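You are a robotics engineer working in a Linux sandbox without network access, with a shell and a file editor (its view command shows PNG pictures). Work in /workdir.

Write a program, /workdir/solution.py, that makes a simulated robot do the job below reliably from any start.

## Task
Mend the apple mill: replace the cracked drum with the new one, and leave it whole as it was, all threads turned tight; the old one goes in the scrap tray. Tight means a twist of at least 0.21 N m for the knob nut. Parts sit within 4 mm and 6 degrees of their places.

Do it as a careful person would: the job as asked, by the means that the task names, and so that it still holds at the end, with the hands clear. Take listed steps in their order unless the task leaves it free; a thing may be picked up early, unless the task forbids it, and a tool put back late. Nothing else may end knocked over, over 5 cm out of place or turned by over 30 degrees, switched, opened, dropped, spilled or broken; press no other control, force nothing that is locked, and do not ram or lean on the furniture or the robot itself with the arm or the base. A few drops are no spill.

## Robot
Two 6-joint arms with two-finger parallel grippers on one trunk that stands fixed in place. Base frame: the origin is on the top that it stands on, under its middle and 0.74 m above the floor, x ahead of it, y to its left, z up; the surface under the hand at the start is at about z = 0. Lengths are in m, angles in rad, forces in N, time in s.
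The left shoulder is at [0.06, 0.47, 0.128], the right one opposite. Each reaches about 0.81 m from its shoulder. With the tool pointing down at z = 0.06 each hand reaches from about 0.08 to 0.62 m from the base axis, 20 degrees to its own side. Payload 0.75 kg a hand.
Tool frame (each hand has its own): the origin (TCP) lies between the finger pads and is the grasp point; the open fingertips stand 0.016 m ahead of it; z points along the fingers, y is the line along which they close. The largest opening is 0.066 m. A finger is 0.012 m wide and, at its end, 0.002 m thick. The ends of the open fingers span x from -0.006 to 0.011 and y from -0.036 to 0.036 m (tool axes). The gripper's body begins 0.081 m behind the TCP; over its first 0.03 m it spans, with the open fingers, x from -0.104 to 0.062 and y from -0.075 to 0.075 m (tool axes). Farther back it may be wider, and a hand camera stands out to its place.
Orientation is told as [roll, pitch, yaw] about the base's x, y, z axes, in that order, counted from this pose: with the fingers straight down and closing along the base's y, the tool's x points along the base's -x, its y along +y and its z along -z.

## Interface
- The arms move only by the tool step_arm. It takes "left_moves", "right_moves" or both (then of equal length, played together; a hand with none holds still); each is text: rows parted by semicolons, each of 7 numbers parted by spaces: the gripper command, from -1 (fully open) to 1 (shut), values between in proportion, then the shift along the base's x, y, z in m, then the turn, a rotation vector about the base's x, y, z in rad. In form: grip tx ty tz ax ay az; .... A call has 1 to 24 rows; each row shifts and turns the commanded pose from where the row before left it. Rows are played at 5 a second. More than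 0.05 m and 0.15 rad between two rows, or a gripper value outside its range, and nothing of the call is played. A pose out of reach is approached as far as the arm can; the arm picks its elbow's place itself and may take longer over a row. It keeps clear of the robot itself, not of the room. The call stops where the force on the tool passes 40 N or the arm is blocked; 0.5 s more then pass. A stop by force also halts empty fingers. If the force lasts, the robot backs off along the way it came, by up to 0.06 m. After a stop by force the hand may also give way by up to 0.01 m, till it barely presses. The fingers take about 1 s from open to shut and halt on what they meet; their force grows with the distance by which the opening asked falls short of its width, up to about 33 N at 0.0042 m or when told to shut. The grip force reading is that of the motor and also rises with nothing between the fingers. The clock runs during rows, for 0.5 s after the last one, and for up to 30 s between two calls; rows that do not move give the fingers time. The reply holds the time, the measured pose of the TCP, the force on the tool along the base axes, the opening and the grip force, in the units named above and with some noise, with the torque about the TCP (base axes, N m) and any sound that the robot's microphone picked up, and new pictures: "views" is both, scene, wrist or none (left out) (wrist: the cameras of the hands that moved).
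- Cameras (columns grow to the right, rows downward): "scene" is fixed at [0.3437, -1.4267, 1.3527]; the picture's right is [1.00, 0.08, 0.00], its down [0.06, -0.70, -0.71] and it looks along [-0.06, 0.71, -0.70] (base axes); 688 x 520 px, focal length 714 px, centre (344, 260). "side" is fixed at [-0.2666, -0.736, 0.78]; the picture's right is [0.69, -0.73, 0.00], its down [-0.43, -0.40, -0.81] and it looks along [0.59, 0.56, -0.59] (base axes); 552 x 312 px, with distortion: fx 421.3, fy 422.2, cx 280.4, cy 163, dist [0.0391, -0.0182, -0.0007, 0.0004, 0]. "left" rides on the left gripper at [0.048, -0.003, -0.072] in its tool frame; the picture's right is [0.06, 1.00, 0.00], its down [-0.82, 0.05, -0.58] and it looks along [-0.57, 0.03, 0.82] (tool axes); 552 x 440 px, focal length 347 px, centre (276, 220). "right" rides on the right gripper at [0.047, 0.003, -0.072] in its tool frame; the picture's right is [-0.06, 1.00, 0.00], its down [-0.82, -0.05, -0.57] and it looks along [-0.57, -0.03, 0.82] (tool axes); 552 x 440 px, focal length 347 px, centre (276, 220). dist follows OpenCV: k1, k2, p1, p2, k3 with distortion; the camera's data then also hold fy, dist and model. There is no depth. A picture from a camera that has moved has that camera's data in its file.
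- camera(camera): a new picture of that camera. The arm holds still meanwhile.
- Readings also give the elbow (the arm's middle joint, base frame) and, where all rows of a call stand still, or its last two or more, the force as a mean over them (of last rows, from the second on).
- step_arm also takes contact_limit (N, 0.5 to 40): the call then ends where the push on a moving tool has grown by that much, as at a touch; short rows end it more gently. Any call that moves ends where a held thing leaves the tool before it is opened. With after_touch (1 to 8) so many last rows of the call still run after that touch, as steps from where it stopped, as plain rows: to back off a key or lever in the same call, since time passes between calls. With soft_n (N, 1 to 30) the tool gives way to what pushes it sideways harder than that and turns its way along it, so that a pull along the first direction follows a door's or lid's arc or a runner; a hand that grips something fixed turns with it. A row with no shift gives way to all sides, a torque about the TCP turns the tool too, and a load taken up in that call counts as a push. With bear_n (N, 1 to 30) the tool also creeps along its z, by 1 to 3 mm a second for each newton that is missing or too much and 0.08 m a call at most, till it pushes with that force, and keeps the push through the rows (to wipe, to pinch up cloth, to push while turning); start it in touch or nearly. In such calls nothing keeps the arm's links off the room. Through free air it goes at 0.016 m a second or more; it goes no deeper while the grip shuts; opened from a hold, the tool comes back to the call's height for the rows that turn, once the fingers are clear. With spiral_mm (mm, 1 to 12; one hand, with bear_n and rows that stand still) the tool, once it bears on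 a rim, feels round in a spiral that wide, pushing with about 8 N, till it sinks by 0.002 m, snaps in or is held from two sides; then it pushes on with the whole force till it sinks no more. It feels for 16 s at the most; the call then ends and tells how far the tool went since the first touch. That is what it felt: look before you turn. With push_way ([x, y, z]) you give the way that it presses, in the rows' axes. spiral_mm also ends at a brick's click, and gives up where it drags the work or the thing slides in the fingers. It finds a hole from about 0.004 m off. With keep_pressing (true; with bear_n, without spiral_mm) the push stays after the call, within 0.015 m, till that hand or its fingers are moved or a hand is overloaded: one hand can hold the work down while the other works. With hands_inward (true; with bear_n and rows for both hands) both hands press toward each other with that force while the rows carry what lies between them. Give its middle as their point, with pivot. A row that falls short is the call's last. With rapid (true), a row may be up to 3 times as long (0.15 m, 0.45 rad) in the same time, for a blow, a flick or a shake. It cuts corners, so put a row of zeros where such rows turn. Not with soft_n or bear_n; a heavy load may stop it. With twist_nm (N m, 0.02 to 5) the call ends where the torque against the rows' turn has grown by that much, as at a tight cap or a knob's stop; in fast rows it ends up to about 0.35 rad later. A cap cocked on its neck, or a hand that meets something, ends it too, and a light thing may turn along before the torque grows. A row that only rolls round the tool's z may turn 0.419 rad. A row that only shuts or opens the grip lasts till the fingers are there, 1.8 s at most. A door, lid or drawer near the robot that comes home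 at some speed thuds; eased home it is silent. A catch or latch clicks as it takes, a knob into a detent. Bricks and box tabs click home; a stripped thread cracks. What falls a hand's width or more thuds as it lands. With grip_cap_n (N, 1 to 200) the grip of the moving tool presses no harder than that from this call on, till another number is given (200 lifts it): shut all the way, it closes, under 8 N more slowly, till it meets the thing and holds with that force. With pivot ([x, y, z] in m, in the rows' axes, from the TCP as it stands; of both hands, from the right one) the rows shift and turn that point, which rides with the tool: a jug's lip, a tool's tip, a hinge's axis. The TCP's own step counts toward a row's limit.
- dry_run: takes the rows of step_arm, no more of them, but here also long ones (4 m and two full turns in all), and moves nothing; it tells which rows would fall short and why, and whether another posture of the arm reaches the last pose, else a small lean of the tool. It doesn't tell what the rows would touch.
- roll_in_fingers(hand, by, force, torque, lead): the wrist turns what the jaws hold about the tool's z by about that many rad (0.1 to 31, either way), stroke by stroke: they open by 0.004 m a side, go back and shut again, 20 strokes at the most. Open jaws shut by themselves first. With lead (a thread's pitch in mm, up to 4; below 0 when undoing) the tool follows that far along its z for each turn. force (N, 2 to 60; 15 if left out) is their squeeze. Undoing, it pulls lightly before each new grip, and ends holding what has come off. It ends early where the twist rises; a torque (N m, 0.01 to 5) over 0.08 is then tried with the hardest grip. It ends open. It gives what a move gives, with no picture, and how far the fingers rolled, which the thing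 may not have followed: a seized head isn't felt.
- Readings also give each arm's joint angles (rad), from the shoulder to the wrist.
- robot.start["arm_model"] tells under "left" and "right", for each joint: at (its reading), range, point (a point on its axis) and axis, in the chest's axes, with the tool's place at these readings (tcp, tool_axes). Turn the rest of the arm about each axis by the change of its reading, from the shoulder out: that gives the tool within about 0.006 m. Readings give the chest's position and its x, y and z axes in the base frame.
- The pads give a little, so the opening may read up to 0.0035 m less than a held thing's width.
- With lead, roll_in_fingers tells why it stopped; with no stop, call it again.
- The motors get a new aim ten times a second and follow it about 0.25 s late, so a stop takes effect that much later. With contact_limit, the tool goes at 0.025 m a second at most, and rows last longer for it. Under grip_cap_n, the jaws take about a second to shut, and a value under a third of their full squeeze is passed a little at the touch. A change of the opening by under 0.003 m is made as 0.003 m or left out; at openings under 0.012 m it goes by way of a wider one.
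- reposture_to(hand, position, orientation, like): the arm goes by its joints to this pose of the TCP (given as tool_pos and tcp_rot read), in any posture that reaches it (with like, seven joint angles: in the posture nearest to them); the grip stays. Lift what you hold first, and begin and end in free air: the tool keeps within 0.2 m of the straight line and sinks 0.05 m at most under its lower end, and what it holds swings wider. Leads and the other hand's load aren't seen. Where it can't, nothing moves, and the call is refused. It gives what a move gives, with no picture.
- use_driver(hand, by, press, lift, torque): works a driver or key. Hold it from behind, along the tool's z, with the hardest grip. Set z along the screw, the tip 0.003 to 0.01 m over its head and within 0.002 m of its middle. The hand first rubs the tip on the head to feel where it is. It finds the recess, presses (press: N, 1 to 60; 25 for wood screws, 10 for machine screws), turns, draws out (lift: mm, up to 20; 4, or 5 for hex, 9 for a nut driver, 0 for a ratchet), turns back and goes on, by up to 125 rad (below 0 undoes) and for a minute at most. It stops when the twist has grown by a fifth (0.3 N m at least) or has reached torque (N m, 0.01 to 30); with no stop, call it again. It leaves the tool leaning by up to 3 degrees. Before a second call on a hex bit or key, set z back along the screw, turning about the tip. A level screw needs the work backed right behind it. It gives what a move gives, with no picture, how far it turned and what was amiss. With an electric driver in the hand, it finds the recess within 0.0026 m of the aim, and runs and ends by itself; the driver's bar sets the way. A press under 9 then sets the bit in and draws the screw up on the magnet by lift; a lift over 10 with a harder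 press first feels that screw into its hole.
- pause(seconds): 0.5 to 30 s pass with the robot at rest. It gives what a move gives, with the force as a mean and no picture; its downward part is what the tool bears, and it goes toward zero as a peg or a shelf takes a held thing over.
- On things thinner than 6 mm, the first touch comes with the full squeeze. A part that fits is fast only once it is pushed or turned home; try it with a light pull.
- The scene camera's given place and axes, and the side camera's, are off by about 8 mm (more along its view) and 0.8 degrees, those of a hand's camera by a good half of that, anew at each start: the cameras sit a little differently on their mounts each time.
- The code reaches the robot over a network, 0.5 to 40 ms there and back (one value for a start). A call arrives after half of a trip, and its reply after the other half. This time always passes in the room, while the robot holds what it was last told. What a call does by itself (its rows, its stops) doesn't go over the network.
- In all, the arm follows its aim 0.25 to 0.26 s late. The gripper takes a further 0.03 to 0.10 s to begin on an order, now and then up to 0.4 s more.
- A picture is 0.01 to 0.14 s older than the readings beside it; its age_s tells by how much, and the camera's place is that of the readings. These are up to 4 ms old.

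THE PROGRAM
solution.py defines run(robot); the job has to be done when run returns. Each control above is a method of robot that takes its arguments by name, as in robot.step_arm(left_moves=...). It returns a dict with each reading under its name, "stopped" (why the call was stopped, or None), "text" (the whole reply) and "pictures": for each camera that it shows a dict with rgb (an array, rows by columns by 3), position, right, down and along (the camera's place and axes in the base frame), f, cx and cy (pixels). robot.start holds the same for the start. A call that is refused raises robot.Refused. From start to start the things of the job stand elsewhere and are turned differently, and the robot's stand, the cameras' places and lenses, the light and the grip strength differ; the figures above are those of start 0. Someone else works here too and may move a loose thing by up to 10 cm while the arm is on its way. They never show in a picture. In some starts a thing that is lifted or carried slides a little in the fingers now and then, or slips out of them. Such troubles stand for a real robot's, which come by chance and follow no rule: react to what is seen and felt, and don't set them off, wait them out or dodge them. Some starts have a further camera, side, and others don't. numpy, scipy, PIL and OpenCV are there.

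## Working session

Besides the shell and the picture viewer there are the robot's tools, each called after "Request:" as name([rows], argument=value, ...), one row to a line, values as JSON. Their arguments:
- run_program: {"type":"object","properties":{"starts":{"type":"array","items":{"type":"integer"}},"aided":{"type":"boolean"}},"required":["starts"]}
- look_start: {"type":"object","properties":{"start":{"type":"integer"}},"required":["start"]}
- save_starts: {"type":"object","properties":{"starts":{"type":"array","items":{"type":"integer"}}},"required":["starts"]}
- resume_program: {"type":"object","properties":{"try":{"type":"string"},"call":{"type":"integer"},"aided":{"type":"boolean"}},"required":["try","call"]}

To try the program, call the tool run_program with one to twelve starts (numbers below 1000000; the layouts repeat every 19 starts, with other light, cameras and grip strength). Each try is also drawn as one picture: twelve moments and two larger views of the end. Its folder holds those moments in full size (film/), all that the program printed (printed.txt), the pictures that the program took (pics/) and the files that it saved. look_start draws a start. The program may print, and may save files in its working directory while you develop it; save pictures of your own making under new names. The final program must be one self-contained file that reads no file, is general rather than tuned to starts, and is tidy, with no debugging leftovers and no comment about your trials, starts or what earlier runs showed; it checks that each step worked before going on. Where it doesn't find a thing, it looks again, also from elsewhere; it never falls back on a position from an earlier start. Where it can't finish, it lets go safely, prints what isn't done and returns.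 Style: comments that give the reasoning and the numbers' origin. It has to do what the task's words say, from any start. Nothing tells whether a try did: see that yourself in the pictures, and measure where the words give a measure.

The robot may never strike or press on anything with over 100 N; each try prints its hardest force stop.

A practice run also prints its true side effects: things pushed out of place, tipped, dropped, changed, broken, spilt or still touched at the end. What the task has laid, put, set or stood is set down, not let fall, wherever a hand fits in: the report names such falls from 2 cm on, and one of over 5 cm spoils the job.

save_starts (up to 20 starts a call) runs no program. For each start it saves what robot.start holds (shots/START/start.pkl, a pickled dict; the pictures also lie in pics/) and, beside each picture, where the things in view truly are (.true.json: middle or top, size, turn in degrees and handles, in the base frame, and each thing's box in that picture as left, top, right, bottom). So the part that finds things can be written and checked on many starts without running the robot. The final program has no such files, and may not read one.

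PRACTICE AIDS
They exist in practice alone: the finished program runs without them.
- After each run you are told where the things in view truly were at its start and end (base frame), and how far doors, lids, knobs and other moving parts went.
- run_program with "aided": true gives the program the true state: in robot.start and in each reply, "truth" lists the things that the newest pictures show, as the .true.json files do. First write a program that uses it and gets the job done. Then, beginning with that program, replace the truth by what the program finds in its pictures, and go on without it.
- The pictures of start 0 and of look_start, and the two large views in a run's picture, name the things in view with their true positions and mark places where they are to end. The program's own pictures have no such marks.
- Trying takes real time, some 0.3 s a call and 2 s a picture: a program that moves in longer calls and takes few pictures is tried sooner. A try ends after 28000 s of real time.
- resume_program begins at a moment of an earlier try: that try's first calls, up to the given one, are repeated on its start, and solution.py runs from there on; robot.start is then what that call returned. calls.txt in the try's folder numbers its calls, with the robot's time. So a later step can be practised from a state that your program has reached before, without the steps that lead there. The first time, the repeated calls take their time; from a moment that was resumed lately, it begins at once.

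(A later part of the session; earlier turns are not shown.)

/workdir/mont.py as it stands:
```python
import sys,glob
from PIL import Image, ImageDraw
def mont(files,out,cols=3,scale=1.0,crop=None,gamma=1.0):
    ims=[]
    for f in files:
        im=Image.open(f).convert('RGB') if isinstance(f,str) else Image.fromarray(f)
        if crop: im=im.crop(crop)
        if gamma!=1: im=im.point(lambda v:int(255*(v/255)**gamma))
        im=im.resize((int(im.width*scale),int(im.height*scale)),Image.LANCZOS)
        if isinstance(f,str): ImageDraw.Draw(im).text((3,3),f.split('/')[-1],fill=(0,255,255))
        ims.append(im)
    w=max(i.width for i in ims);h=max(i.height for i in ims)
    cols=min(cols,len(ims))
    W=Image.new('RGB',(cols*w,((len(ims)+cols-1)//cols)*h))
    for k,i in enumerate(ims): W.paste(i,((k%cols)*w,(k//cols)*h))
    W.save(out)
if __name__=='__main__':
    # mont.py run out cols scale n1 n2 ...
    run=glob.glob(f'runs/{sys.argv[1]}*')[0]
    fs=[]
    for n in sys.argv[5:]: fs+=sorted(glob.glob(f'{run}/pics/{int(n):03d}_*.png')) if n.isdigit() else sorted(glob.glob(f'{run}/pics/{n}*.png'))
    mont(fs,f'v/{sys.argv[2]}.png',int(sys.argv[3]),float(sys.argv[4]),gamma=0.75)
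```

```bash
cd /workdir && ls runs/048_start73/pics | head -80 | tr '\n' ' '; cat mv.py; cat harness.py; cat exp21.py | head -40; cat lg.sh
```

```text
000_left.json 000_left.png 000_right.json 000_right.png 000_scene.json 000_scene.png 000_side.json 000_side.png 008_left.json 008_left.png 013_left.json 013_left.png 017_left.json 017_left.png 021_left.json 021_left.png 026_left.json 026_left.png 032_left.json 032_left.png 043_right.json 043_right.png 048_right.json 048_right.png 053_right.json 053_right.png 057_right.json 057_right.png 062_right.json 062_right.png 068_right.json 068_right.png 078_left.json 078_left.png 081_left.json 081_left.png 095_left.json 095_left.png 099_left.json 099_left.png 104_left.json 104_left.png 109_left.json 109_left.png 112_left.json 112_left.png 129_left.json 129_left.png 133_left.json 133_left.png 138_left.json 138_left.png 142_left.json 142_left.png 146_left.json 146_left.png 180_left.json 180_left.png 185_left.json 185_left.png 190_left.json 190_left.png 194_left.json 194_left.png 208_left.json 208_left.png 212_left.json 212_left.png 216_left.json 216_left.png 226_left.json 226_left.png 231_left.json 231_left.png 234_left.json 234_left.png 248_left.json 248_left.png 252_left.json 252_left.png # mv.py COLS SCALE RUNPREFIX start:n ...   -> v/a.png   (n = call number, or a part of the file name)
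import sys
from lib import *
from mont import mont
ims=[]
for a in sys.argv[4:]:
    s,ns=a.split(':')
    for n in ns.split(','):
        v=loadview(f'{sys.argv[3]}_start{s}',n); ims.append(label(overlay(v,v.d.get('marks',[]),float(sys.argv[2])),s+'/'+v.name))
mont(ims,'v/a.png',int(sys.argv[1]))


# ---- dev harness (never part of the final file)
import pickle, base64, zlib, time, io, traceback
np.set_printoptions(precision=1, suppress=True, linewidth=220)
class Proxy:
    def __init__(s, robot, n=0): s._r, s.n, s.start, s.Refused, s.log, s.truth, s.t = robot, n, robot.start, robot.Refused, [], {}, 0; s.note(robot.start)
    def note(s, r):
        if r.get('truth'):
            for k in {t['name'] for t in r['truth']}: s.truth[k] = [t for t in r['truth'] if t['name'] == k]
            s.fresh = r['truth']
        s.last = r; s.t = r.get('t', s.t)
    def __getattr__(s, k):
        f = getattr(s._r, k)
        def g(**a):
            s.n += 1
            r = f(**a); s.note(r)
            odd = [l for l in r['text'].split('\n') if l and not l.startswith(('t:', 'left_', 'right_', 'chest', 'truth', 'stops so far')) and 'joints allow' not in l]
            if k != 'camera' and (odd or r['stopped']): say('   !!', k, r['stopped'], ' | '.join(odd)[:400])
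            return r
        return g
RB = [None]; LOG = []
def say(*a): LOG.append('%d ' % RB[0].n + ' '.join(map(str, a))); open('log.txt', 'a').write(LOG[-1] + '\n')
_print = print
def print(*a): say('PRINT', *a); _print(RB[0].n, *a)
class _P(pickle.Pickler):
    def persistent_id(s, o):
        if isinstance(o, Proxy): return 'robot'
        if isinstance(o, (Shape, Kind)) or o is SAME:
            for k, v in globals().items():
                if v is o: return 'g:' + k
        if isinstance(o, type) and globals().get(o.__name__) is o and o.__module__ == Arm.__module__: return 'g:' + o.__name__
        if isinstance(o, dict) and 'pictures' in o: return 'start'
        if isinstance(o, View): return 'none'
def checkpoint(name, state):
    b = io.BytesIO(); _P(b).dump(state); open(f'ck_{name}_{RB[0].n}.pkl', 'wb').write(b.getvalue()); say('CHECKPOINT', name)
def restore(robot):
    class U(pickle.Unpickler):
        def persistent_load(s, k): return robot if k == 'robot' else robot.start if k == 'start' else None if k == 'none' else globals()[k[2:]]
    robot.n = STATE_N
    return U(io.BytesIO(zlib.decompress(base64.b64decode(STATE)))).load()
def d6(c): return np.r_[c[:3], c[3:] / DEG]
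def f1(v): return '[' + ' '.join('%.1f' % x for x in np.ravel(v)) + ']'
def p6(t): return f1(np.r_[t[:3, 3], Rotation.from_matrix(t[:3, :3]).as_euler('xyz') / DEG])
M = [None]
def truth_of(thing, near):
    """true centre in the mill frame (aided runs)"""
    name = {'hopper': 'wooden hopper'}.get(thing.name, thing.name)
    ts = [t for t in getattr(RB[0], 'fresh', []) if t['name'] == name and 'centre' in t]
    if not ts or M[0] is None: return ''
    c = apply(near, thing.kind.shape.middle); t = min(ts, key=lambda t: np.linalg.norm(np.array(t['centre']) * 1000 - M[0] - c))
    return 'err %s y%s t%s' % (f1(c - np.array(t['centre']) * 1000 + M[0]), t['yaw'], t.get('tilt'))
def wrap(cls, name, before=None, after=None):
    f = getattr(cls, name)
    def g(self, *a, **k):
        st = before(self, *a, **k) if before else None
        r = f(self, *a, **k)
        if after: after(self, r, st, *a, **k)
        return r
    setattr(cls, name, g)
CUR = {}; FITS = []
def flush_view():
    if CUR: pickle.dump(dict(CUR, camera=CUR['view'].camera, doubt=CUR['view'].doubt, view=None), open('view_%04d_%s.pkl' % (CUR['n'], CUR['arm']), 'wb'))
def _looked(arm, view, st):
    CUR.clear(); CUR.update(view=view, n=RB[0].n, png=cv2.imencode('.png', view.rgb)[1], f=view.f, centre=view.centre, blind=np.packbits(view.blind), tint=arm.tint, arm=arm.name, tool=arm.tool, opening=arm.opening, q=arm.q, marks=[], fits=[], truth=RB[0].last.get('truth'), m=M[0]); flush_view()
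wrap(Arm, 'look', after=_looked)
_locate = locate
def locate(view, shape, where, cov, others=(), tries=3):
    s = _locate(view, shape, where, cov, others, tries); FITS.append((s, where, cov, shape, others)); return s
def shape_name(shape): return next((k for k, v in globals().items() if v is shape), None)
def note_fit(view, fit, pose_now):
    s, where, cov, shape, others = fit
    if CUR.get('view') is view:
        CUR['marks'].append(Outline(view, shape, pose_now, others, gap=6).pixels)
        CUR['fits'].append(dict(shape=shape_name(shape), where=where, cov=cov, pose=pose_now, merit=s.merit, others=[(shape_name(o), w) for o, w in others])); flush_view()
def _milled(b, r, st, arm, view, *a):
    s = FITS[-1][0]; say('  mill', arm.name[0], 'ok' if r else 'NO', '%.2f/%d' % (s.share, s.count), 'jump', f1(d6(change_to(arm.tool, st)))); note_fit(view, FITS[-1], SAME if r else s.pose); FITS.clear()
wrap(Watcher, 'sight_mill', lambda b, arm, view, *a: arm.tool, _milled)
def _followed(b, r, st, view, thing, doubting=False):
    before, n = st; us = FITS[:n]; u = max(us, key=lambda f: f[0].merit); w = FITS[-1][0]
    ref = thing.holder.tool[:3, :3] if thing.holder else np.eye(3); c = change_to(thing.where, before).reshape(2, 3) @ ref
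    say('  %s %s' % ('held' if thing.holder else 'see', thing.name), 'ok' if r else 'NO', '%.2f/%d %.2f' % (u[0].merit, u[0].count, w.merit if len(FITS) > n else 0), 'WIDE' if len(FITS) > n and w.merit > u[0].merit + .08 else '', 'd', f1(d6(c.ravel())), truth_of(thing, thing.where), ' '.join('%.2f' % f[0].merit for f in us) if n > 1 else '')
    note_fit(view, u, thing.where if r else u[0].pose); FITS.clear()
wrap(Watcher, 'follow', lambda b, view, thing, *a, **k: (FITS.clear(), (thing.where, 1 if thing.sure else len(thing.kind.spins)))[1], _followed)
def _fitted(shape, r, st, *a):
    say('  find', shape_name(shape), None if r is None else p6(r), ' '.join('%.2f' % f[0].merit for f in FITS)); FITS.clear()
wrap(Watcher, 'best_fit', lambda *a: FITS.clear(), _fitted); Watcher.best_fit = staticmethod(Watcher.best_fit)
def _chose(b, r, st, thing, place, *a, **k):
    place = r.place
    arm = r.arm; g = place.origin @ r.local @ r.twin @ r.grasp.tool; s = thing.where @ r.grasp.tool
    say(' choose', thing.name, '->', place.host.name if place.host else 'table', arm.name, 'from', p6(s), 'e%.1f' % arm.effort(s), 'to', p6(g), 'e%.1f' % arm.effort(g), '%.1fs' % (time.process_time() - st))
wrap(Bench, 'plan', lambda *a, **k: time.process_time(), _chose)
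for _n in ('inspect', 'search'): wrap(Watcher, _n, lambda b, thing, _n=_n: say(' ' + _n, thing.name))
wrap(Bench, 'go', after=lambda b, r, st, arm, goal, *a, **k: say('  went', arm.name[0], p6(goal), 'miss', f1(d6(change_to(arm.tool, goal)))))
def begin(robot):
    robot = RB[0] = Proxy(robot)
    h = robot.truth.get('wooden hopper')
    if h and not STATE: M[0] = np.array(h[0]['centre']) * 1000 * [1, 1, 0]
    return robot
wrap(Mechanic,'close_on',after=lambda arm,r,st,thing,*a:say('  closed %.1f'%arm.opening,'F %.0f'%arm.squeeze)); Mechanic.close_on=staticmethod(Mechanic.close_on)
wrap(Arm,'slide',after=lambda arm,r,st,goal,speed=6,free=True:None if free else say('  push miss',f1(d6(change_to(arm.tool,goal))),'F',f1(arm.force)))
wrap(Mechanic,'roll',after=lambda arm,r,st,angle,*a,**k:say('  roll %.3f'%angle,'tq %.2f lag %.3f z %.1f open %.1f'%(arm.torque[2],arm.aim[5]-arm.q[5],arm.tool[2,3],arm.opening),f1(arm.force)) if arm.grip>0 else None); Mechanic.roll=staticmethod(Mechanic.roll)
import os
START=int(os.getcwd().split('start')[-1].split('_')[0]) if 'start' in os.getcwd() else -1
DROP=[]; DROPS={}
def _drop(b,r,st,arm):
    """practice only: lets the part fall as a slip would"""
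    if DROP and arm.held:
        h=DROP.pop(0); say('FORCED DROP',arm.held.name,h); t=arm.held; h,tilt=h if isinstance(h,tuple) else (h,0)
        arm.slide(arm.within_reach(shifted(arm.tool,h*Z)@turned(X,tilt)),6); arm.held=None; arm.open_to(arm.opening+6)
        arm.slide(arm.within_reach(shifted(arm.tool,12*Z)),6); arm.held=t; arm.open_to(0)
wrap(Mechanic,'withdraw',after=_drop)
SLIP=[]; SLIPS={}; _go=Bench.go
def _slipgo(b,arm,goal):
    """practice only: lets the part fall somewhere on its way"""
    if SLIP and arm.held and (legs:=b.route(arm,goal)):
        s=SLIP.pop(0); path=sum(map(list,legs),[]); P=np.array([arm.tool_at(q)[:3,3] for q in [arm.q]+path]); d=np.cumsum(np.linalg.norm(np.diff(P,axis=0),axis=1))
        cut=[q for q,x in zip(path,d) if x<=s]
        if cut: arm.follow(cut,14)
        t=arm.held; say('FORCED DROP',t.name,'%.0f'%s,p6(t.where)); arm.held=None; arm.open_to(arm.opening+7); arm.play([arm.aim]*3); arm.held=t; arm.open_to(0)
    _go(b,arm,goal)
Bench.go=_slipgo
SAID=[]
def print(*a):
    say('PRINT', *a); SAID.append(a)
    if not str(a[0]).startswith('Trying'): _print(RB[0].n, *a)
    elif SAID[-4:]==[a]*4 and 'slipped' not in a[0]: SAID.clear(); raise Trouble('4x '+a[0])
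def job(robot, trick=None):
    """the job with checkpoints; trick(b, k, steps) may return True to end"""
    import resource
    robot=begin(robot); t0=time.process_time(); k=-1; bad=[]
    try:
        if STATE: b,M[0],k0,steps=restore(robot)
        else: b=Mechanic(robot); steps=b.steps()+[(b.old_drum,b.scrap)]; b.survey(); k0=0
        for k,(part,place) in enumerate(steps):
            if k<k0: continue
            checkpoint('s%02d'%k,(b,M[0],k,steps)); say('STEP',k,part.name,'t',robot.t,'rss',resource.getrusage(0).ru_maxrss//1024)
            if trick and trick(b,k,steps): break
            if k==16: part.sure=False
            DROP[:]=DROPS.get(k,[]); SLIP[:]=SLIPS.get(k,[])
            if part in bad: continue
            try: b.bring(part,place)
            except Trouble as e:
                if not (DROPS or SLIPS): raise
                print('STEPFAIL',k,e); bad.append(part); b.stand_clear()
        b.stand_clear()
        print('DONE t',robot.t,'cpu %.0f'%(time.process_time()-t0))
    except Exception as e: say('FAILED step',k,traceback.format_exc()[-1500:]); _print('FAILED',k,repr(e)); isinstance(e,Trouble) and b.stand_clear()
S={50: (509, 'eJztfQk4lF/7v10oVJaKSqUiZSvJ0pyxk10kyW7s+5oIRYoQNZFQslQkWYrWOZMsCdkVUnZS2UKW5D8zz6i3RXzft9/7+1//639c15lnnuec89znvj/35z7nOWcegTQXwo9TkBJfOKO1pDrGwsbMydYCq81/HHsMyxdO6+Zs7uyBtaHWDqcxc3N0xxoRT1pLyrg5zpWxoSZddTJzxGDDaRwwVh6ED3dbSwxWlTJ8ibuNs6eDJcYNG87h5Ono4iNoYuHshhF09HTwsDVzczPzwYYvNXHDWDg7uXu4eVp4YM9jw2lJJbHh9E6WSJHzWFWKk1g5SnPsKawOlk+VUpX6JNaGNZzW0sPHBUOsQmW1Bxt6GrlKHU4pjdXQ0Ng3S0ikTJXCA2seKrfKiph61NGkDpseQz4pTNFYwuVwGms3WxesEhxCzobT2GAcLLEa4ZSuWBsWmxVECWzY5u5PR/jCHSonDN4ntr7fVgK3VXA9tZ6ph+Ja649tYJ4EohcPbDrBXQBcdVhGzVJngJqonOLadfcg6U70zi4YJ1sna6wSWssUuRm9u6snBnMUg1UC9+OI6VI4rZWzmwXmN/emRu69aicpdcJLpAr3AfL5DrkHnYezG6HJP1T3ZctSaj8aTK6WDijIiVSd1g3j4kAwAa27h5mbB1Y7nNrM1vEPemAwf9W9UqAEfmhQ1eg51ABXzgrdZOuYAOcM2hQTFAuAeHNWbRRBD1HDVgZ53GQ90Jjbmrn/oVGKf5hIjTJZ2bq5e5g4Ons6efymbRpVmhBS64Fc4cXYVZFZwK2ZA4tb3w+ZklgHH5p1wMMn3bQ58ErooFBzTczwIDh2YlyyJP8G6L2Q6K4xeRVQlHNSaLBR4ZtVAq5Zh2jArMzc5uN2HdApIzXAXqAfBHMad4q80cb/WdYhgKjAw/a3Ys4Z6dQFuTMO+7HwTuEY32FNH0Ay+acyRH+MpE6aOJq52f+xp7PlNhqJvjlgv8zWdcw7+2HVbJuPDKoDqk8K3ny2UQXdaU0d3vRhEBwSWp84aXsLvK0f6wgcSQYFW1ee2t3Cil8TcPzi5tWWYHOIfTKjcgcM2C4vECzXD6ZvujqbKOouqqe/sbIqHUk+WR5KCopKKcssuq1fwJ+b+p4q6JPP79S9BLfR2n2qfjm6YL0r3NsyM85Q4V1e3uJa/rkIVLdLMO58yIKer/za1oSt1U+Og+yg0elevlmocvFFmsrx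OPDWxEbZ47kDeqnKWqqrvXGPyMUDXbY5Z30ZZ0ZXi0VdXC/+BK5L2Hwm6TYN2kNdUhMfL4Rmoujm2LLeF63mf0ueYkuN9JsrrbmOriWw2FSw+pAEKz5gy3CdofRVmFGvsW2/txu6bnOS98ypbXi7iWePheldSQwVgg1nRMBtbub+O8/+bvHdPu7is7ODwH+2pCNPR+2besIzz3zg/eiMJ5+Hc+XmrqsVu3JMLNeaRy1DizQPGdu0Ds4WZg7YcDpryf0y6goEEqElQpUUQ+Z3+m0l0mBX/zDY5RsOHF+0gHKDnuSHgm3gCEVL8o7gFNDq0HQZHTQLHr65Vr08pQX+HlzfVeF4uoTN7PUgUNkzATiWJQERj1uxlR75YGbaXN0vUBEvZL38bZ1sCtx6VntPgnQvlBiMp3/7uRsIYQOOmydb4oOMqjaPVN8F7ehUbfepbtj1sFeafXUvjGyw6tt/+ei8CPpXVSwA/m297Ck3itsXDf4vZ8oZKp7KwqiizS2i0R0L1itru5aGCTIAd1Z/affWqQWhI7rPcAaf5q33bPkSOvY0SWjGlda57sUQnDlrnpt9/A1oM/bdE8YX8EuXK0P6O66PvAe5Wy/IFVerA067i24POpKAwJKNYl5hHOhG+y0vq9q8v9UL6RNLind4CYXu1WwTEmMHdMxbxI90XYXaFHL+rvKs+FbG8Mz4aD283K19QqJ77UngP/WHOFF7WzZlvfw46IyJdBz0aACMnrnoFlw3UKmv6td6fQMaqyZNuSR9BWi0qeJRpq55TPIdMpkXmQ9Tq3WDS8d3HnV+2wsuo/lz0JqxkLUiqm//KzwoUQgIymJpB3JT52i7mFrh3eSuxuZXPaA9dVvONNYSfwzDsbUwvw10S70KoBJ+C1E5mxMrLHugQS0FReNO31/092NaFGR22YyrChovbPq59DAlUSWCOwkaXdyd2Wa3cD12CbpttVzVMI7TXRNlVA3OpvvlZbPOD5lT7ftKKjzPQaVajg/5lAOwE6evETVSD/LX3mi9/u7XLg9b7L6WmjEAgp0M921aVQqZDcR0ytobwcmK1TYPtA6gj4z4Mpgo+32rhwpyPuCc/BZuN054iEW3QbWUO8HVPokgj5nGe882DHrDE7uNz85b4FumKbUbDVwWhAwKe2WwYuQDGJIxrNdvbgWxqQVZN7e1AeXL7wsn/KvBiS6cr/OFL2CXuuRaqbufFmSZDz3H72wXfQeUZtjdPdg74OYrwG3wVBXoO/WELUhbH6+kqm9t2NsGmZN5l7JZNcP9ZTOgHfaCUFaH9ZeGMfhGYf2dowfqocZn9COe1h74JTqxhHGkE4ozsMcUfvb5RX8/pkVBJlOmXihVbfGQqWPjGTWiTQKzvfwqdaEL1yu92+b3LLQSBOrLN8ay1YKl+10/+QvOD5kLU6z41XvPg5kv7UM5Nz9C27Az6mr7XoJJgdWnPj7+FTIPM4u5eyc+ApFHLFJtGs9A1AopMz6aelhS1SC+feYAfkg7o7P92Pd6p/2WplQLtMP3q3geCz95DaxS7RhE6XLgbNZS63uOFng6X//Zg5ct8c631dDrlRaGzLbnS7FeT4bBOdpl6tHmXaA5/6P6A7l2kK9691NRUS5Iundd08p6Btjl8pwsXDO5IGSCsYMFhaMtgCLQZ+WZux+gueITFaXSbBB7O1CzMUIMLZL4FpYw9MGC8lt7GgvqYcVwpZWHTQeoaGq+0HXEAO/PFLqPKfMtbH97eT1Wqg5m67bV6HD2Q781jGsDsjx+0d+PaVGQ2WvUqUx7sG/RkFEQeiO7hj4acLGYZ0slLlxvTG4Spi99AkzOdPjF15aD6rCy/Wu7x+atV6ZQZRVsdwC8YB4yOTY5DPUGl2+59rIavB/JBeXwVy+hWkIXa+0zDC7LlaaLGt0BHUW0H65EFEP524LieQXS+Mshk9W7KL7XOyt39IWG4Wv4gu3VbdfIGrB1U7yfzKUjsLNJ0DDvihY+bgZl//jsIXxThikLhYzTgpBZwb3B9uvDYbBdKSWuYkc3kDvCySfj2An4E7mYDA/nAFqV1+lsA1+AGhrty7FjYchILsM7hBIgY7Zci39D2Qf4/q35AT5OB/D4Q/DOW74yaLOsxGahrF7YKCspfKelEUasrt/aJN0Bdr2xNrpcvR//WWHsXqNRG1RpeZyovKoavsxS75BT7YeoygFGxpXuv+jvx7QoyIRLTzxMetC/aMh0tuBH6ZddBK8/7BpZtuL9gvVmcl7QHHtdCE5pUBizX64Ea0to9lb0zQ+Z0y1czhQnFEE/T6xMC/8w9L+dYR5lUAv23Jj9aJP3fUwylz7tEhyvvz0EtMKZ12CK7oB1m7A7ekXKoNyrFd3DptL4MA5Hness3+vl7zC9E41qhZoup33zn9WC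KX25mJ2BVvBWZaIWfaUGXoUr8dSWKX08DYOgH4hbGDI6D3UYPAaGwbGZwUvjZp1A+B2tVaTJB8B/SUsrTzkPUB6OWvc6fRLcU/HXf7xrdkHIdP< truncated 90126 characters >sfKcDbOCJjE18woZs2CVbSW5F1S4s9lJiiTg98uJUDGrFp8x+goPH1eo7yl+D4SwL+RP3dTDCM/yEi7dAkPhbimH4EoGnn7TovaX8BBeD6HqN4TaeyC/AqW+zQOdHe3Mc6bRaCs3FdMdqJ4lEip4Ngk/4+8lhz8oHt1FrP+UyUrRl0qNwgFAOuVt338pcT15LZonqT6noNUf9zZJOlVgeh4aGTar66NjFr453uzZhcROTnro9zUYRQ3ROVvdKUebXXTPqR4d/UiUfLJB0PrgWEgEyzS3n0oGLK5vdgPdxaAqnDy9sj0w9hnrPP+13T/6BWMuJ/O7P8KwvUCb749KUOVV0fUk9+9hnSS588uMvBjKr8oPdo+JI45R9ecde8d8RWTEjcvxav4SUhf9nSsH/4IBr5dhr63F0GNP9nW9F4obLtNv5fpyDS8+6o5ZrBAvEiU6UDZ1aVX8fBxvslRbnwU6PdWeVxTlUB0nIWb1OhEMY/2m+gMsuFhpIHxM/NPZL4F76j7JIODgXhyBvOKW9hh6UTJDjEcVHzT3523IQzVO7O3vOLBI9+PE/q3FP6RwKRPZTlv/X84VocCJzAwRB0K4UYTMFhBXE942qxR2T4XhdAeLEl9VIo8FWmvvp9de79MsshD6ftLqih/oNRWg28IvdcdtJJmrEJPzD13pZmuDkxzz0Qv0Frh/3U2bssxpSRoGDnfi3tVDwNmVm7jiwLYhDyJHJHMPw751VZJteCq76D6PAbbzFKJTtqpUTO5JwNXVv7hDCkuzAWe8+00b25jTr2TMT1eRxyZPjnOnYyNk7DRucY/rzcZPkq6Hf6OFoEsc2DuuLkPMDOVK8cFTAFDj9r0iQvEvQxrjgjXBf54OINfZEn+iYyrH1Puvr4jaD5I6dCYnCjGvFJZJrN5AG7tvld0Sz8aKXfJHzSuxsHJ0mGZ0AxR7B2PHJgtwsEe9xfJ0s2hyNf5zjVM1wDarLppLFL8HzlWJ6P+phZL/fqR6WqxYAZsGCiER3acFSSeA9VITLEJo1zEdHSDn7dsORLXFsU/8Vk7l+n3f0d3t2knRNMEMYTlDKK9dzhyTPvq0IR109uymNXIpD7alOYSMQCSLDOpb7kTwUOqOEg5qw6mylqHztfxYTNCPDy+uP5B5pFH3HKxVitUvTC+KHevCu2+Ifx1cXcc9DCPF9hyXcAwf+5OX97xExmRV0KYceLIbEyj22nbNAmSE5KzhzzTwYmxpsleawkcm72jRc/7wEeHdDsBn0nQYuki5T1HHJm7jX6U197GQuBH4TimyZ+5TLslnlHUBHAw55WSfRMTxMlOo1w/AOb7xI7HS0Wjp8ynRVwacYB1tQnXtLyOdYq8u2T3E6GeXe47GzWDkMbhGKqctgFEuUtgl5TDP3JGynJpihtr1vrT30/JxU/G6KKAuV0w6NwV4ulvRhZVzI4UhKTU7/NNqZejnVsiFEV/rI2M04y3/jaRByCYRuMQeG4ANZ6Jw2wZbERhAT5br42sTt9IlfSpeaz6AB3M3UxZHwuvXX2ORyXUASvn5gbDal7s3Wn6h9/T/sTwTc5XbthJtALLldfSX12qkdnzVm5FvQiwLu2IKcNxY8o7FLrT40QwHRGKZ3c0EUdGnjH//bvaSTDY019UdSgKnNLxZ8qeLMA3xXNmivZ+EKbTp9i8dQboctO/blgHMhVDKVN9nIlQW/ae031kFMjPS6vwnPOGvSMhe3pVRDD7aILk7SsGgNnKJgA7HY/Ml87Xcf5EhtsiVlBWQQr7wlicsbAOB4GZ1boCO1+h79k/3EpbB5C0s7PSzKDhKvv9Xda3X2bM34TKef2LbK8eOdv5kgBwyja22UFF/Ljj4bsXMjkOZKNhPspk8sxydHJcvSvHdO1cBrujISY41hJdsT96iIZvFFmHqYU1xtUimfT7y32Y1envtuO19PL+w5DzTLrQRS4RGA10pk/KFoHxpHmGwwInNnb3Eb6w/zju+M1H5U5xw1awztkjXH2+En0s9fK+6h8J1eMfJyicBDBH+j3uXjaSwlQMhGbZthJHhjG+/zD75CCU0N29+Ka/FJFYa0l2nt+A2edMaRZV+gWU7zdu0g0fAtcaaWXpmkGii2xmwcVSy7JRJORYWbe5Mh7uOw5dvFSfDvmCneVBnSRYH9IfImQncsDvRcPn4xI4SHuatEd6YQB2W9Eo5d+jx37r41zgk7VESPpKpPoJPLBMvnP6cBeHCobHP4te+0fSX6kP1ZrzletHpi1JO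tKD7wHqty16IUO+dk7yl3goIAHp8YcgQSfpYsD6DZE7H5U6c2dt77TvR/rFNhdZdOOhsVD3xS5Udsqr6yUGj2rReR/VY6uR6WO/UZae0Aa5Gw+9fn/7PrqrcUfz2Ul/NPc2RP6i1w6Mm8VcwETVn9mlg6lNJFMdAAq3S2qz51zgJvMxE51XuoitoSJvz8YOdCwnylHt2A3MYaMdp/bwEn8uc2tExmKD+jAMfp5qes5RgMo5WEVdm0gxtSjKDZF9hSvCr4S9ygbhGZ37p6gXeKLI+A74JeSXjKJRccPwD9cTwHKvxPwKTwYsMD6YkLbdjDUjj9c+9C4HyqVjbDk24aA+pk6Y6mc6fKV/xHzhICd2xJ+m7trnB+j1da8UcUU8PL1FmUJ5BIdEHIyEhHiNVtnv77K+w7tynM7biq4/l2EO9LFSoNBBpA1l9i7HiCNjbnk4ndneAISM8pc4y1pQ7bceUmaZtfXySgd3vXpxHpzdYp68UOpGDRlhit8+9qHiJInLr5VWr5gKR+9acPV3QHGuvlSr6wE0+PGFGqWGIyqUp1x8ceoHyMZIutNn/DHVTvprrp0c/bBDorN05Kw9VI7blJfZqyK1vdoH6YtH0XK/e5Iy+00MBXuiq+lx4sh4kzB63mkbhnsW1EfE5nLREX04ROdLipkrbOh4sucrlBtFyQn8GATzIon6g9TEkZl4f0ZGJ38UFU23prmzx0HORf2Em5lZYPZELdf0xw4sAqvqH4wI3nxOM+/bjoNTguJ8zv9fe18CD+UW/q/sJdG+CW2WSqHNNmcUWbNFUiTLWMY+tkQi5SajLBO6WmglQrTZ5kyWkJIUqVS2hIpKpUL9Zt5FN0ume7v3v3x+934+p3fO+7znfZbv8z3POTPed24HeBni+953jALj5VOubMW+CMiVaGc4aXMH2HEzRfepZBM83X11/iuF3zIxXf16UrM9hX3IlJxr6shodIN6i3pvA4nRIeO00Fokrt8XdI3PkLnt/gBOMfNvnXt35Os2dzvOSC3ZDKbWqczTnvEcRuZ2tE5b2QqrL17s2z15KGQo9bftyx81AvHy5ZcVTUlgw82tFj3FYdDpq823mdObQGmcg9A6ru/freSnt8bETn8BYo9fMxbMooI4LYmDPfI6sDe9ZOURa05GaunWq2aJOkRJgzdCIc2jf5MdQ8z3Ied3go+13k8oPrlQY3WQg4jDGOIrN0392II6sFhM98xn8kvwQDF3XzyjbVTI6LadkMqs6ILmRKl9SRqZ4JBGpO7U+qtgLXcw98lQfsaXGC2XbU35YPcfuif8xjWBD3y2FREyHeD1nN5xiycDhta+BQnUeiJUEFlMbDXrAH6qX7sLJZpgS/+rUl313/LqBlmXd6abedkvf4G9KWecpTvMnfHpNEF6dMjcqD7Z9/GiP+gRLtrr1loD42NnLJ+wbuTyN3Bzwu2oFGsQwGcwyzztOWx8ncS9+3QLvOcpQ+MpHLpisp5WLSpf1ATapjE6xSvdgeIR822ZVuFQZxqPK+/7Mug1k1E82/k7ZHgeeBNZj0SUNfduXcAbBVZXihbxrjGEXt5lazIu8TJcpvdt0s3VIUpf8zmlfmB0yGgo/cnlOa8LWFbQM6oZ2dDlWb2yuOwYog6DI1yqvQ7EbVJbkeT6EqyMtiJ5u40OmSvTGvvdmWznLxuntXNFBvB8Jt2TkpwDuNa2Nd6fJcwwKE4wfdpbABROKnbMHNME9onMvj5xeQeYdfZ6yK6Pqgztl0X9gpk7Ye2BOY/eWnWAzQraT67PboJt8nX5h7V+y77MGp2DFse3sQ+ZhRKrUj3tKbBD79LHtytGh8ziWVvJGnlBYEH+5MIDBvdhstaiz6fPjAwZYZ/l6+I6rICj/bzgNeNa4UyppTaaS5uh0IQiEf1h9mUiGvkZIKIZvKrvkHpr6gCqkrx9ggWi4JrYtPbQ3hAQzdDddrTgO2QuP1pt3X23BXyKI25YOzkG+MtuOpq1zAB+lDtoki/Ex1jJtyJh12Qd4rzX/oad8qNDZs6liblxNV3A1uVe0YnxaXDrdDnBD585iGS587VP+esAfU6rf7zuS2D+pe0ruerFqJD59Hb2MaW7XVCgu00qMfM8COLnr/WsuQp87Hmy75dPYUTx9SZ/ls0DpFmGbe+ZLLp921S7AGYt8016spxYpBrjoU9G0/2AvZDYwTdH1bQDHDim9rBBugneyjpLtTP4LfsyJfE19HVZ7EMmfYprtGGFA9RYKsGpvnp0yDS7ZEpq6PkDubwuef/AavhBzYZ0WWDkFdNHU8nFzqvswYEzX7KOBrXCfFpnb4tDI6QKrTsbLjYUMg/UN8oTN7UAi9h7OwSr/IHGzMRQ99gweFj4td2MO5+hTYvpmoL475DZ9cFKnGNPE3h6m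EPRujwS9IXKXehLs4AP+gxSCqv4GLwN7po5oerEtFVNzioao3/HNJFyvvd4RBfQTJkVBQ6dgvxPLkcI3OMgliQsnO9f+xAcuXg5LfP5S/DikPXYStnRWaZsv/WugCtd0K3jqtJrtwtAp2yvlF4LHdiQ05fVuMxl5NrtyFVoZYBk/ucXS/oaAee9DeFuYkzIbOfSk3mqzogv+Rp63uYwfPHSy+m1XQd4z7Vz/knhJpgr0iL+Z+dveUSgktTSS34V7EPmUNufD/OWekHOCEqotOzokNkffVQp8W4IMGjx3XKj+C604DP3XCY/MmT4bR9UZWxwBH8kM5psC1shpbKn2uNSA3SUuV0mM2EoZE5l7Vg3v7oFdHxaTrzvHAyecmz46O0TDallr7d2ze6D6Xd4gzfXf4eM7AKD1MMtjWD9s5rM21+PgMVJ9987ljhDM5Nq4c9pExgHiLeosaLqxMbcGwtFuHHIkCuZrvpZpMOvUkpu5XbBxvmZN2r6MsD2m5MrVs8sAEveyb+r+CLEMN+n/4RnPwPIfivlWlzZCPpEFjTyqnWAlQr3F5VGbGSY5vGQVYL3Q77mZQd3hXQAz07B/UXtjXDP53f9Yf2/ZaHDK06lNf7B/tq44rVKPml7JJSsGLvcjTJ6tVtjMKeumvs0MFhXaGDXXgu5t4URrD6NPJ/wJz+d6tS1Gl6Wj+n3ePQKcrkY32hd0giPRa2IbOMf+sIxgdlFSrly7eBlbt4Z+Scx8KrZoZDEJReh7p34NfEe4sRHlRqdq0S+I6TpSqtJO6MFLO11S9EvvgTSFzw33KGyE96SuGZ5vmMhY5X5Bc5lPpuIWzmnplbuwecTEvnSsKHGHwQpr9B2r816MmP8qlI5/s4ZDD6B+emp877BYqkHCxulfGD86h0JHnFBoN1DTLxDahscf4Xs8NI1CvjdMY0TNdwNycnSl9Xb7OCe6Yu2hFqfhdM1GsKn6cRCtY+nPaTWUqDqia2ZcXefgayLT5QuGrWCxtxyv93v26C2psX1DWXLoM2MkOkxVe5AtaasUGHaJoSCyHnDq/zXB0BO+fPjFW13B6LF0jl+WVZriHnd5Yrm8T0wcMYuG22GAaQXhmtE55nDT90KHYoxj+CN4FeGh2MfAZgo4DrLZCUo+CQcMtlFFUw25jScZ7IC5MXrR4fqfKLfm+0nQROeB0S/9bac2r8RJgZv0Dn4NQpMW5tZmWdpDx26TDlvNjygq8e7H68YOwNEvWwpzFX7TJDB9GhrCtl9f64Q8dmZvL1jQ7vB+259cx1tJ9BLv8cjrG0BdSSfFWUcPQ83PpmwSvJVCqjY80dcKM0WHEg2TDWeZgKWn92paC6+AEjxnCwK3/qCbtXhceuOtAlcePqFfHBVIqxOuXl0rtpZGC2v6bRUPRE65fOWxV4WhvVagptkycog8B6BGsYvDE9Pu4n4oyEJ1aP2lbbpwbBJRJtF9e++qO8Fn8PmjKk84QYvQfpYqpU7+EIzm7mThwLnvTv2VGXJXsCbLlSiLWkKVHosCcpRy+GyYlPFjzbGMOEQY81diir8sNndtzvvOgzbsj91rp0tlH03P2wiZR8IIH+TveYsCwTPaE7/qrgRJMvenvbpUjfdaysaF4k3qD/MMT2SLPnqdr7uIZS+DEp+WtRMV2x+SBXqryYQ9wVtlf78gO5Re0HGsvgj4fNS2Zm2uqWE5gOvs+KFD9Hv5XAcZHBcpR96c607teIKPWC8Xr1jxArIqaBccy0V0q8XPJCeEycKU2bWGO1WPUV45/Cw7wNHGaHXi8d7BacnPTkLxce2AjQuSw+g/niJ6SEnw5nPUVBHMFDzP311wxWCv+MDy2X+p+mmu9q2i3Q10lVkOTbv7Cqk8x3br7p+8WV6/I6F13Nu0Qhrrfj7dkqmEc6YhD6LKRMDrpvN9x6vyKKHMCr2yDiMB4s6X25a7RFO6N3MdWZdwGW6fN5Ek3Ga6wlfMJwGYfi4kYbGhQei/jhnh+rROptSVzBjA/gWfv7BmS5dqOo7oYShl0RfcOVE7YQd1wmVoc80i8/FE1K77aILPU7TY8FCgztXqgn2qTqdKYvHANOT/jeCb0iARxelrfTFswmihSJBq/aeIIg9y3B3t/yDYCfWvjK1L5LAwPIlCMNpQzCKj6TtaFzEM1B/fMD0ODzr0Njj3BsAac/RiUZ11+iUc+fHWmhm0r+SFbNLVqfTpxXvbSQ+j6XLNX05+EqrhHAm8JwteeMnwpj7PPc3kYUAtftE/pjU94Sqs4eUrnLGEfwAULyWE0U3eFO5i3LYlyAUMh7J28ZANF+UMZzGYfjYgMWlW1UA8cf5uccQPfIVDmTNWfmF8FbbwItsl0NvWHupvHB5Mn1urOWbBMls+lTBtF2T51ynL51XYDQucRUMl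ZsQH+0xDt6QkG78Y9NUGOjy3G+RYwIhbBrDLvxbMcE/1kDE/8Ie+pI2lD/czqF5W3EBzZdMDKeTMXwoQzQudjmoP8p1UD1IB208PKvrCXRVscBlvZmESREVzdoFRXQH884jtMwUwokz8bxHSNX06c1NjyW7xgGpruw0E+PjdKMnm6bVxegQVPXDlimvOEEQHns39V62N2FZHMpjU6+i/IHnLS0MzRd1DKcP3z9F8PFVHI3LaswfhbgeZB3zWsECQkCNOxS+vp8QIVDVnn8xma60Mi296X0rQWBiZtCWhF6CY2H2JBvrKwTnoiMO2gY76SvPr+4+QbGhFyre0TY7vJ3QE62B8Gn7nESExxox/hDPQ/PWyQ/Nl+bd9ghO36aGIPj4isVFAvNHLqbHw8dEiTr9MkL01mrdSWNT6I8385imZgiB/s6UfhGJXrpRS39acvQ3+s1wFfOiW0H0zeemevAWx9P32PBqcj6zoufoBiC8PuUJyqcRB1EeG9OJ8keSOZq3M/jQfPls0IvglCqA4uOdBRqXeZg/CjE9FmWbE0P4xwBytYfegsAFoOcON6n+lQH0dZqeM1uJQbB5oclPPJtM4Fkhd4tm4UN/+Oh8Qdq8L/Qw4ffI/OJyFOV1TjOUT0MwHvPE+CNMHM3bhuhkJF8mYjiVPovioxOLSxrmj0RMj6alhScWrT8KhFaGc8S8dIbk6snPVn31A0UrJXYVfblG1wsQF59xcjb0HZ/8zGXBLPjqrQ4yz80oQueXDC2U13fKo3yaPgnlMf6JAQh/5HzhRvJWUx7Nl7hGFKfugig+FmFxeYv5o2oFqofmN3p24b2rYLyN2KHtL7YDwRtSBgI3Z4At5mdm11YWEU487TYjFhsDuccZyHy7Rg6d5+S/oPNLYB7K6/F0lE9tOaQQHtshmIjwh+lCNG+VytB80WagONV8juKD1xWNy/u7qD8arFE9cnuiHva4pwDxuMPps/YeoydIzjncaSEAb6/QKhd6+YZwVdsMmfcP0dH59jA2z9Vg88sYjNcbbqN8+vBPlMfCMP4oaUDz1g7LFz8Mp5YYPpKwuPSVoP6YkorqcfOwYcX40ExCoET6vshCZ4LWnTfRdXHWhHklbkj9EbMOnfenYvNtDzbP3cHml7nFmQivH8xC+dQe4zEXjD+iUtG8rTuL5ouDIorTjRg+TCzRuIhKof5YiOlBVC/ujv2STShuWnpDlq5Bvzs2B6mDnq8iIvVHCic67/f7o/Pti3tCyDwXOKMLmV98Jl1FeF3lJMqnee+qEB4Tk0P5Y405mrcPsHxZjOH0JIYPj5VoXNKqUH/YjpVB9GgpGN+cH4A/AJJE5faieLs60ai89orGDo6u9gPPguR34KRyOTm62tKoPPaKOqwD7BSV29PByp2EXGOkv1bfmGZI5bZ183Ud7oHqPz59cfCLKN4g9ew+GnNId0fm9axbbVTdoE4zZPV5+Q7p47FydnQiDerk8rXy86RJUbmsdjh60nQ4WP//QaPyeZGcnb2snEk0PW9rKpe7mydpGAX/8meYRbe4WA99o58wCa3N0of4wkJbQ81yCSAzsH6Ay+HnTSPuNjfw6Q1ZwGAmsrkAQ9d0VG53ZysbpsZUHuTAk2bBtNXBzdmWRGF2cttTrDzdmQe89hRHd3eSLfOQy9PdzYt1zoviyOxgynN5elNItP1ULmc3Ty9aGJXbzsrRFTnwQh7sGcZ68qcdxcqFNFzcqVwujs7ONLIeFwfH4NCTjVidzGvWGyHOJxszP5O3shpzVrON1ViyGitWY81qbFkNidlIke1Yh/asxoHZMKNCdsRugsaS7M7qJnswWwsa2RP54IW03kjrg7S+6Gk/5j/7yTuZbRjZH2kDWC0r1F4UK79hTRvnaUOxchdDzv/EQGansZGq2T+1j8pNIXl6sUL4M9j9Kkx+txwLdlZYKH6m50yKjSIL9lcW25QmHtQGL0UTbHu85ED8N1FD9xckYsTM8Zbye7ThTmpgbhNTTspf52uVtTc84fo+1nSTO7HNP+xtS54cLFiXbRhj7Q1c6I3GzUy5Nw8Ld6ws64Ts6PmbAMLrTLKycyZ5DYcR8klW/EbGBr+9oq666npddeN/Cg9yNKLn/w/YWBM8sVpvYgqYYiG9T+bjd2q0Sehy4NWjELF+iMvh51ssH5zto3kxfoeev4yNsGGxwe3pZcWa9IZjD1uKt4sYev7n9LjRWFVP7X/xMaAnX51DckxSBzCrrar/VNA4kOsqXs+3zt9rxsD6AS6Hnxcbd4Njc/tIPxUa0DOIHT1/Fz6snd1shi2YqBM8nd28vEi2YqjIzyGyVld/nc7/QmRAz0qHfMmPzOlAtyO6X7BJFAh+1bscNtkRGq9uyNNsWMNI3KK46X7UPNhx/PCXaqYcP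EqetKRmJ8x57WjXYe/O+KR8IC1X2BEYWM9Qjq/ZCdRmJS4pZ8pp+XiePRNY+F9OL3yuJF9LFlcMixLWWTHkLAqQifaKeuqmlmpGJhssdbQQ2hjNV4b2ua4tll0gMdhTif+oGazJifCLlSkHSYeaVCsLHgNtl5OG0TsXgOOOR0RvMn2wPpWQZbtlF+CXNq4qOt0HihtujbspUw675yfq6J4LgI+kxohmMsejBu/cZnNp6NvfRvQVyz4DpGDF1wZcDqyak7ybdZKbVXL/Hy1/gtizxYrK40xytfdyoOnMpHIyVxPIIgJ5+j1zHcHp5cgqubncvT0daBr4gFReL2+KKyu0rEKbZOXKPKWKWsMUdWaOoUEUwkS5bdxYdSCr4MWw9ZH5j9VfEMZypAZS2w840svNzfmnntu35Uav4qMUkGnecyfOugua8WUda5lbBo1u5h++JPIZTIWaGk/aOiGv+RT5RWejlCN5Yq7viqyCRH+dmZZVL8Ada9GOsaAKjDvrqHztUxk4tsp1UbUBsxCbdu7j5ChRtjxH5fZ1tGX5TcZBWkeZysUylDbwOH6mvd6jQBk3AlcWV0piBb+25bYPEDcONwJXlkPr9rfnhwqVcaNx43AjlnxbcCnaQIwtI9jOa+YybOS8FmAuLWycmOz/Y27r66r9Um4Lpj/q9vHoApNu5YJD3/aAXYLPzVzppWBjpWfuWF47YqnTQx/F+hC4uVWAksDM7XGPb1y4pr8JgDlPC83sPIguLsSSnIJSeEoiseJMliMc1xZ3u4o53vIKxqrS94rsOWTY3CZ/Ys074azmM+KqYZ52/t0OLHAD+ToQuBHu++NnWSImP8DbP4wXpMSWHT/T71SSoJRdwvdSo8whXUGpdKSHlQ/VD5Mf0O+H8X6DfuWD9Bms72j6YfID+v0w3m/Qb8KgeA6O92j64YmN9/ww3m/Q70fiSMrH8VSapB67n9GUr3BsWZSJfhL2RtU3sExKuDYm3B/7LMv4j/A3oB+OJ1y/zyYRJg5mxwb0ez41naR7NGZAv/8IfwP64fri+rX+oM8b+KO+soz/CH8D+uHxxvWr+CGeb+CP8ZZl/A78kchjuDk4dKaSx3Kz3sXOari4WVMJN7MdqBTIPNysGYUX6cNKBDIf60IxMj83ug+GlgWSSF1AXszsJP2sOCALco+yHkeMjcrPwEA7GzPu6aOP6+5M74O4Efis+qNxsxiPEec55ePXYePAeQt6bb3PibPlHPJUlolIXUCexrIdP81GVYDrj4+H63Mp5nT+fKIIEbcL1x/Xc2W08OOjIcUDn/Fb4vqLOlXer1wqwZ7+7O422li5s4pcyeGKgvHWJCsKs0uMKYTVBOPsFdepGrBbDqzOF1RiLYsoovfDE3Y6ALE00ct9dmqw/cE7dQPvGhBerHLbPtABfrLxO/maKSc/6XJMT589NJ+jqfbsti5RaeUFrwMiaqDER+nKAw4HEBS54k/WeHOEg7hkM/5JqY+WA7u/lwP/XpW/YQQ1f7HKR7JVg6g1k/Uip/hBSauzAP3agM3cHSjuB6UweRf3KJX9qMmL6TxkxYq8r+qs6iBb2fYpNh6bFeBUxMbF6EuymDk8+5dz2GZCvnTity6oMi4s3CZyB6zr0pYNDwwEBbHcR3NuqhL5/WvH3zHYAdOtbkUeZiJS55zIuiupQYDjJueqUxGX4MPAZeUmFwPhQtIy5820IDDWQ9guiDneoucTVupMHeyGEczwGUXJkXzIEBUUOtIwnzh4UPxou3KeLm+59QhK/OLG5ej71UN3qb248V3qX+OTp37Pyf1ML3ZNNkqQZvJCby+v0aMUU+DjO1Wf9rQWtpmVFnt2r4MviCpy3Uy5de+CPsxZ7gzguIfXK3J0GRsqK/LSskzBhC7umLUyzmCicjnpLTN65o8Nv65O+a/5ZGD2x29wu5WmvLD/Wz7WPzD7/6jGBsZP4/Zb+IQcymr+IZmk/C4yAT86hINDnvVftjJxJEedsU1XfDe3YMCxgxzwX5PJSGak2tx7kWSpzBjJDLT/7YhmHHhlIv7gCptmsEkmQ0C5Q61x58o1pBGV7DJueh121JYx0s1/rtwgJUcjExKVi1WQDLuFMd7TnZmQFDFEAGWX8faKRlp6GuzSS/tDRntHVRdIO3FvZr2wE3xbsDynxTYPnLE/Y01IegRS/zyZLNtqDRzqa9uPsl7E1jyF0LIpBGy89vTqLEUjxqdnVMcEuzw4dc15izE5e2BqvoR1PHO8E2VWrrL5/5xeXv6WciVopAghAF800qsBf+37CpRedBYgvDLqDyuGqIJ4AilsmKk3HU297/UNaEClEEoK+wVKkhzBsWLcmGPJdayjv6hObhygxOcDlPg37l/7j1dFy5t5W1MPR+KrCrjQQkROduEO5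RrJjxV99Ev5c5Yarf0o/H3D9MP4A17JzTWgfqljfGHlJAb2eSBvcfnTMu/5lfsHFwvDRxXjwlXZCAEzuXDRL3MhbgZ+e1wtrplN8QYDX569gYMXd0JqS/c4nrZUwM3GzcPHuREWoJDBK8meGaNx4bgDx3UV/M4PrODwy+8Td5u43jUn4kr+KMfBEeCuon11owNjpJt76cl2ulWwuYIbtbDi9nUgkZyH5UJ+BytXW/Q0yoQC9oqmmurquuxSoZZy6RbBIx2Q5/Kmx9f6/4SHBI9vO1bSCCNT5WSFFhsT9R/LA/vb+8F10rMxjb1dMHjDNBsOruPgwsmo7I8aOxiPZjYVnStvhLpnRQhpE6PBwpvJLwjxHUCx6ZIk0NVkzwN//UJrtMz9dygReUXwrU0jBnT464c3B6+4VqLSg+iFRXTzkZf0/jkC0bFVe/2zeqtRLl7d3qQRlinttjue2Ar3lHyrr5v2BIjd3Dt5e5UqQ2SastHVqBbIhSXnGoM7J91C2mBug29YUuIiYgN6PSj/8XoYoLo3l6SjPIIbf3QTxjHz0T4mx8z4ZY7BzcDVxdVaH5ZRk+YkQMTNw83A1Y1F/L+egZuNm4eb8XQeV5W4wC9swPxMydvYTfF66xb2+ZZLiHbwMUPig4Oc9MQP8QP1Vg32WcXBMSZiyw4GLo/fFhsPjFc4vD70OZsZNgLHOEyg8njaWDlbUWgxNIeZ1LHWsrSw/agNnNQxATQ9PT3kC0ak0eFgDrVuDActlCkwwE48Dm7u7iTKsL9SWsODr/8m2Ctq6hsYqBuxS0zU9edXHGLWXrNX9OoRs3zAuoRIn93vg+HcYpHlS1PNiQKz/K/ukfGFOQadz0SYcst6KI9kGeFQ2OjLofXNu4lLFCMkTt0KBp9VNLPuPQwHFkbz6ju/dgEfBt/817V87LmNDWL6T7aWRpELsmDLHJyYViGz+vLBS0HkBxt/cyn47+wlof9xDTJuEGs7q49gPD4emymC0tFUebzkmfV3l39DzCi9usd9YcyXQTEdYgZjJDOM1xttLJXWYs+Mv7uX9EZj9uGyM3jJM1TJ44r9HPNbd4+gxO/eS+Jy9fYacbuaz8nVzVqMKfF9r1rPxJhdYlnyOiA9NKIVcLUs6nTKboX7hWaZv8rwg8lne4XXMte/ecUiFbuzW0HHm4TGVKbc2KSNwr1P9eCMBdUrVLONGIlSnfN2PPACyxI2jTs2xg1GjjW6X8MkoFWRZNu24r/xC9F/k1jWDorXr+5ZW45w/kdzcGJZgqzftv8Ssehw/xuMsj5C7o5T5GtASkk/27SrbkhQ8H5MbpSgDViLyRmx5RWMUQhBSB+TUWR+mVFy9I7sCrnSDjRI6QoGAs3wcWv52UmFrpDDoIp/m2cpVKkmLrdk9us9kgdhV9rhjfL110ybDWHQDIOTXVLZwDI9Yvl8WxvIZ+zx9E2gI1DyLOzp+tYFnTU2RrRZsGkGmwUOGFyofJ2Un/VVkYQXMACXw8/TMm2pU3JG24YYaVYYpOTf2Z12HKhOfo1B1Oo4MiqZGW98XuOo2X1PKFh4193kuSeIUBARe6FiS8xc/hAmFnmC4EY1lXqm3PvUyNmx78ggVrOhx8JHnWFUeFLo3QdPaDZ3mY36dTJ0X3Ct/TFT7mtAfV37qU//lzHIoPgMYZBB5wfJ/b/OINAGZYoh3sH7cab5uZUD1v7XDLJ6opoo7X4nvH231Clnyl3QnyjpPDU9DnJc1Ah99kcHtLrW42s96S5YeODt6eraTrA+TfZGW/IekNg0+Up7cDPUUrzgn6h/BPTNv3fn+XYSWD979pwd/V3wS8qZ8BTT38QguPDgy1e8ldadxGVLHDwofqSqxMGzQWs9Y6SbY//+IwYhr2axxMC2NLe7FQWtTNAtCQqrOcFqKljNWJawIquxZzUxzIZ5jbMb66+6WNcgv0s7zWryWM09fLeXKYT80Q8N+VkFldfTwdvVlWQ7TN5y6HCiXuNA/zhulD3XRPx5LHoDXmJdpyPA0oal4/DcoYfxBpqW+JVs/4JER3P4lAylIS4h32U2zGPFvxyP/csx4krsmPKX4xN/OUa8z3IW8xjZL2f9KAWX38X9XT6F+/uYtdwD9xpt650sxIPtEI+0k0OezjPsRjFbCybcenXUGgQtnugx4qHjQ6wkedFk/gf373hX',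 [-163.6639483100156, -163.48803028145613, 47.2640813397576, 0.6920768562198824, 35.01684612054028, 1.45378956125418])}

STATE_N,STATE,LAST=S[START]
def run(robot):
    first=robot.start; robot=begin(robot); b,M[0],k0,steps=restore(robot); b.patience=30
    part,place=steps[k0]
    part.pose=pose(LAST[:3],Rotation.from_euler('xyz',np.array(LAST[3:])*DEG).as_matrix()); part.place=None; part.lost=START!=58
    try:
        for arm in b.arms: arm.read(first); arm.anchor()
        b.bring(part,place); print('OK')
    except Exception as e: say('FAILED',traceback.format_exc()[-1500:]); _print('FAILED',repr(e))
    b.stand_clear()
#!/bin/sh
# lg.sh RUN_start FROM TO [grep-v pattern] : short log between two call numbers
awk -v a=$2 -v b=$3 '$1>=a && $1<=b' runs/$1/log.txt | grep -v "${4:-went\|mill [lr] ok\|CHECKP\|roll }" | sed -E 's/( [01]\.[0-9][0-9]){6,}.*/ …/; s/; the commanded.*//; s/ +/ /g; s/bearing |spacer |knob |hand//g' | uniq | cut -c1-170
```

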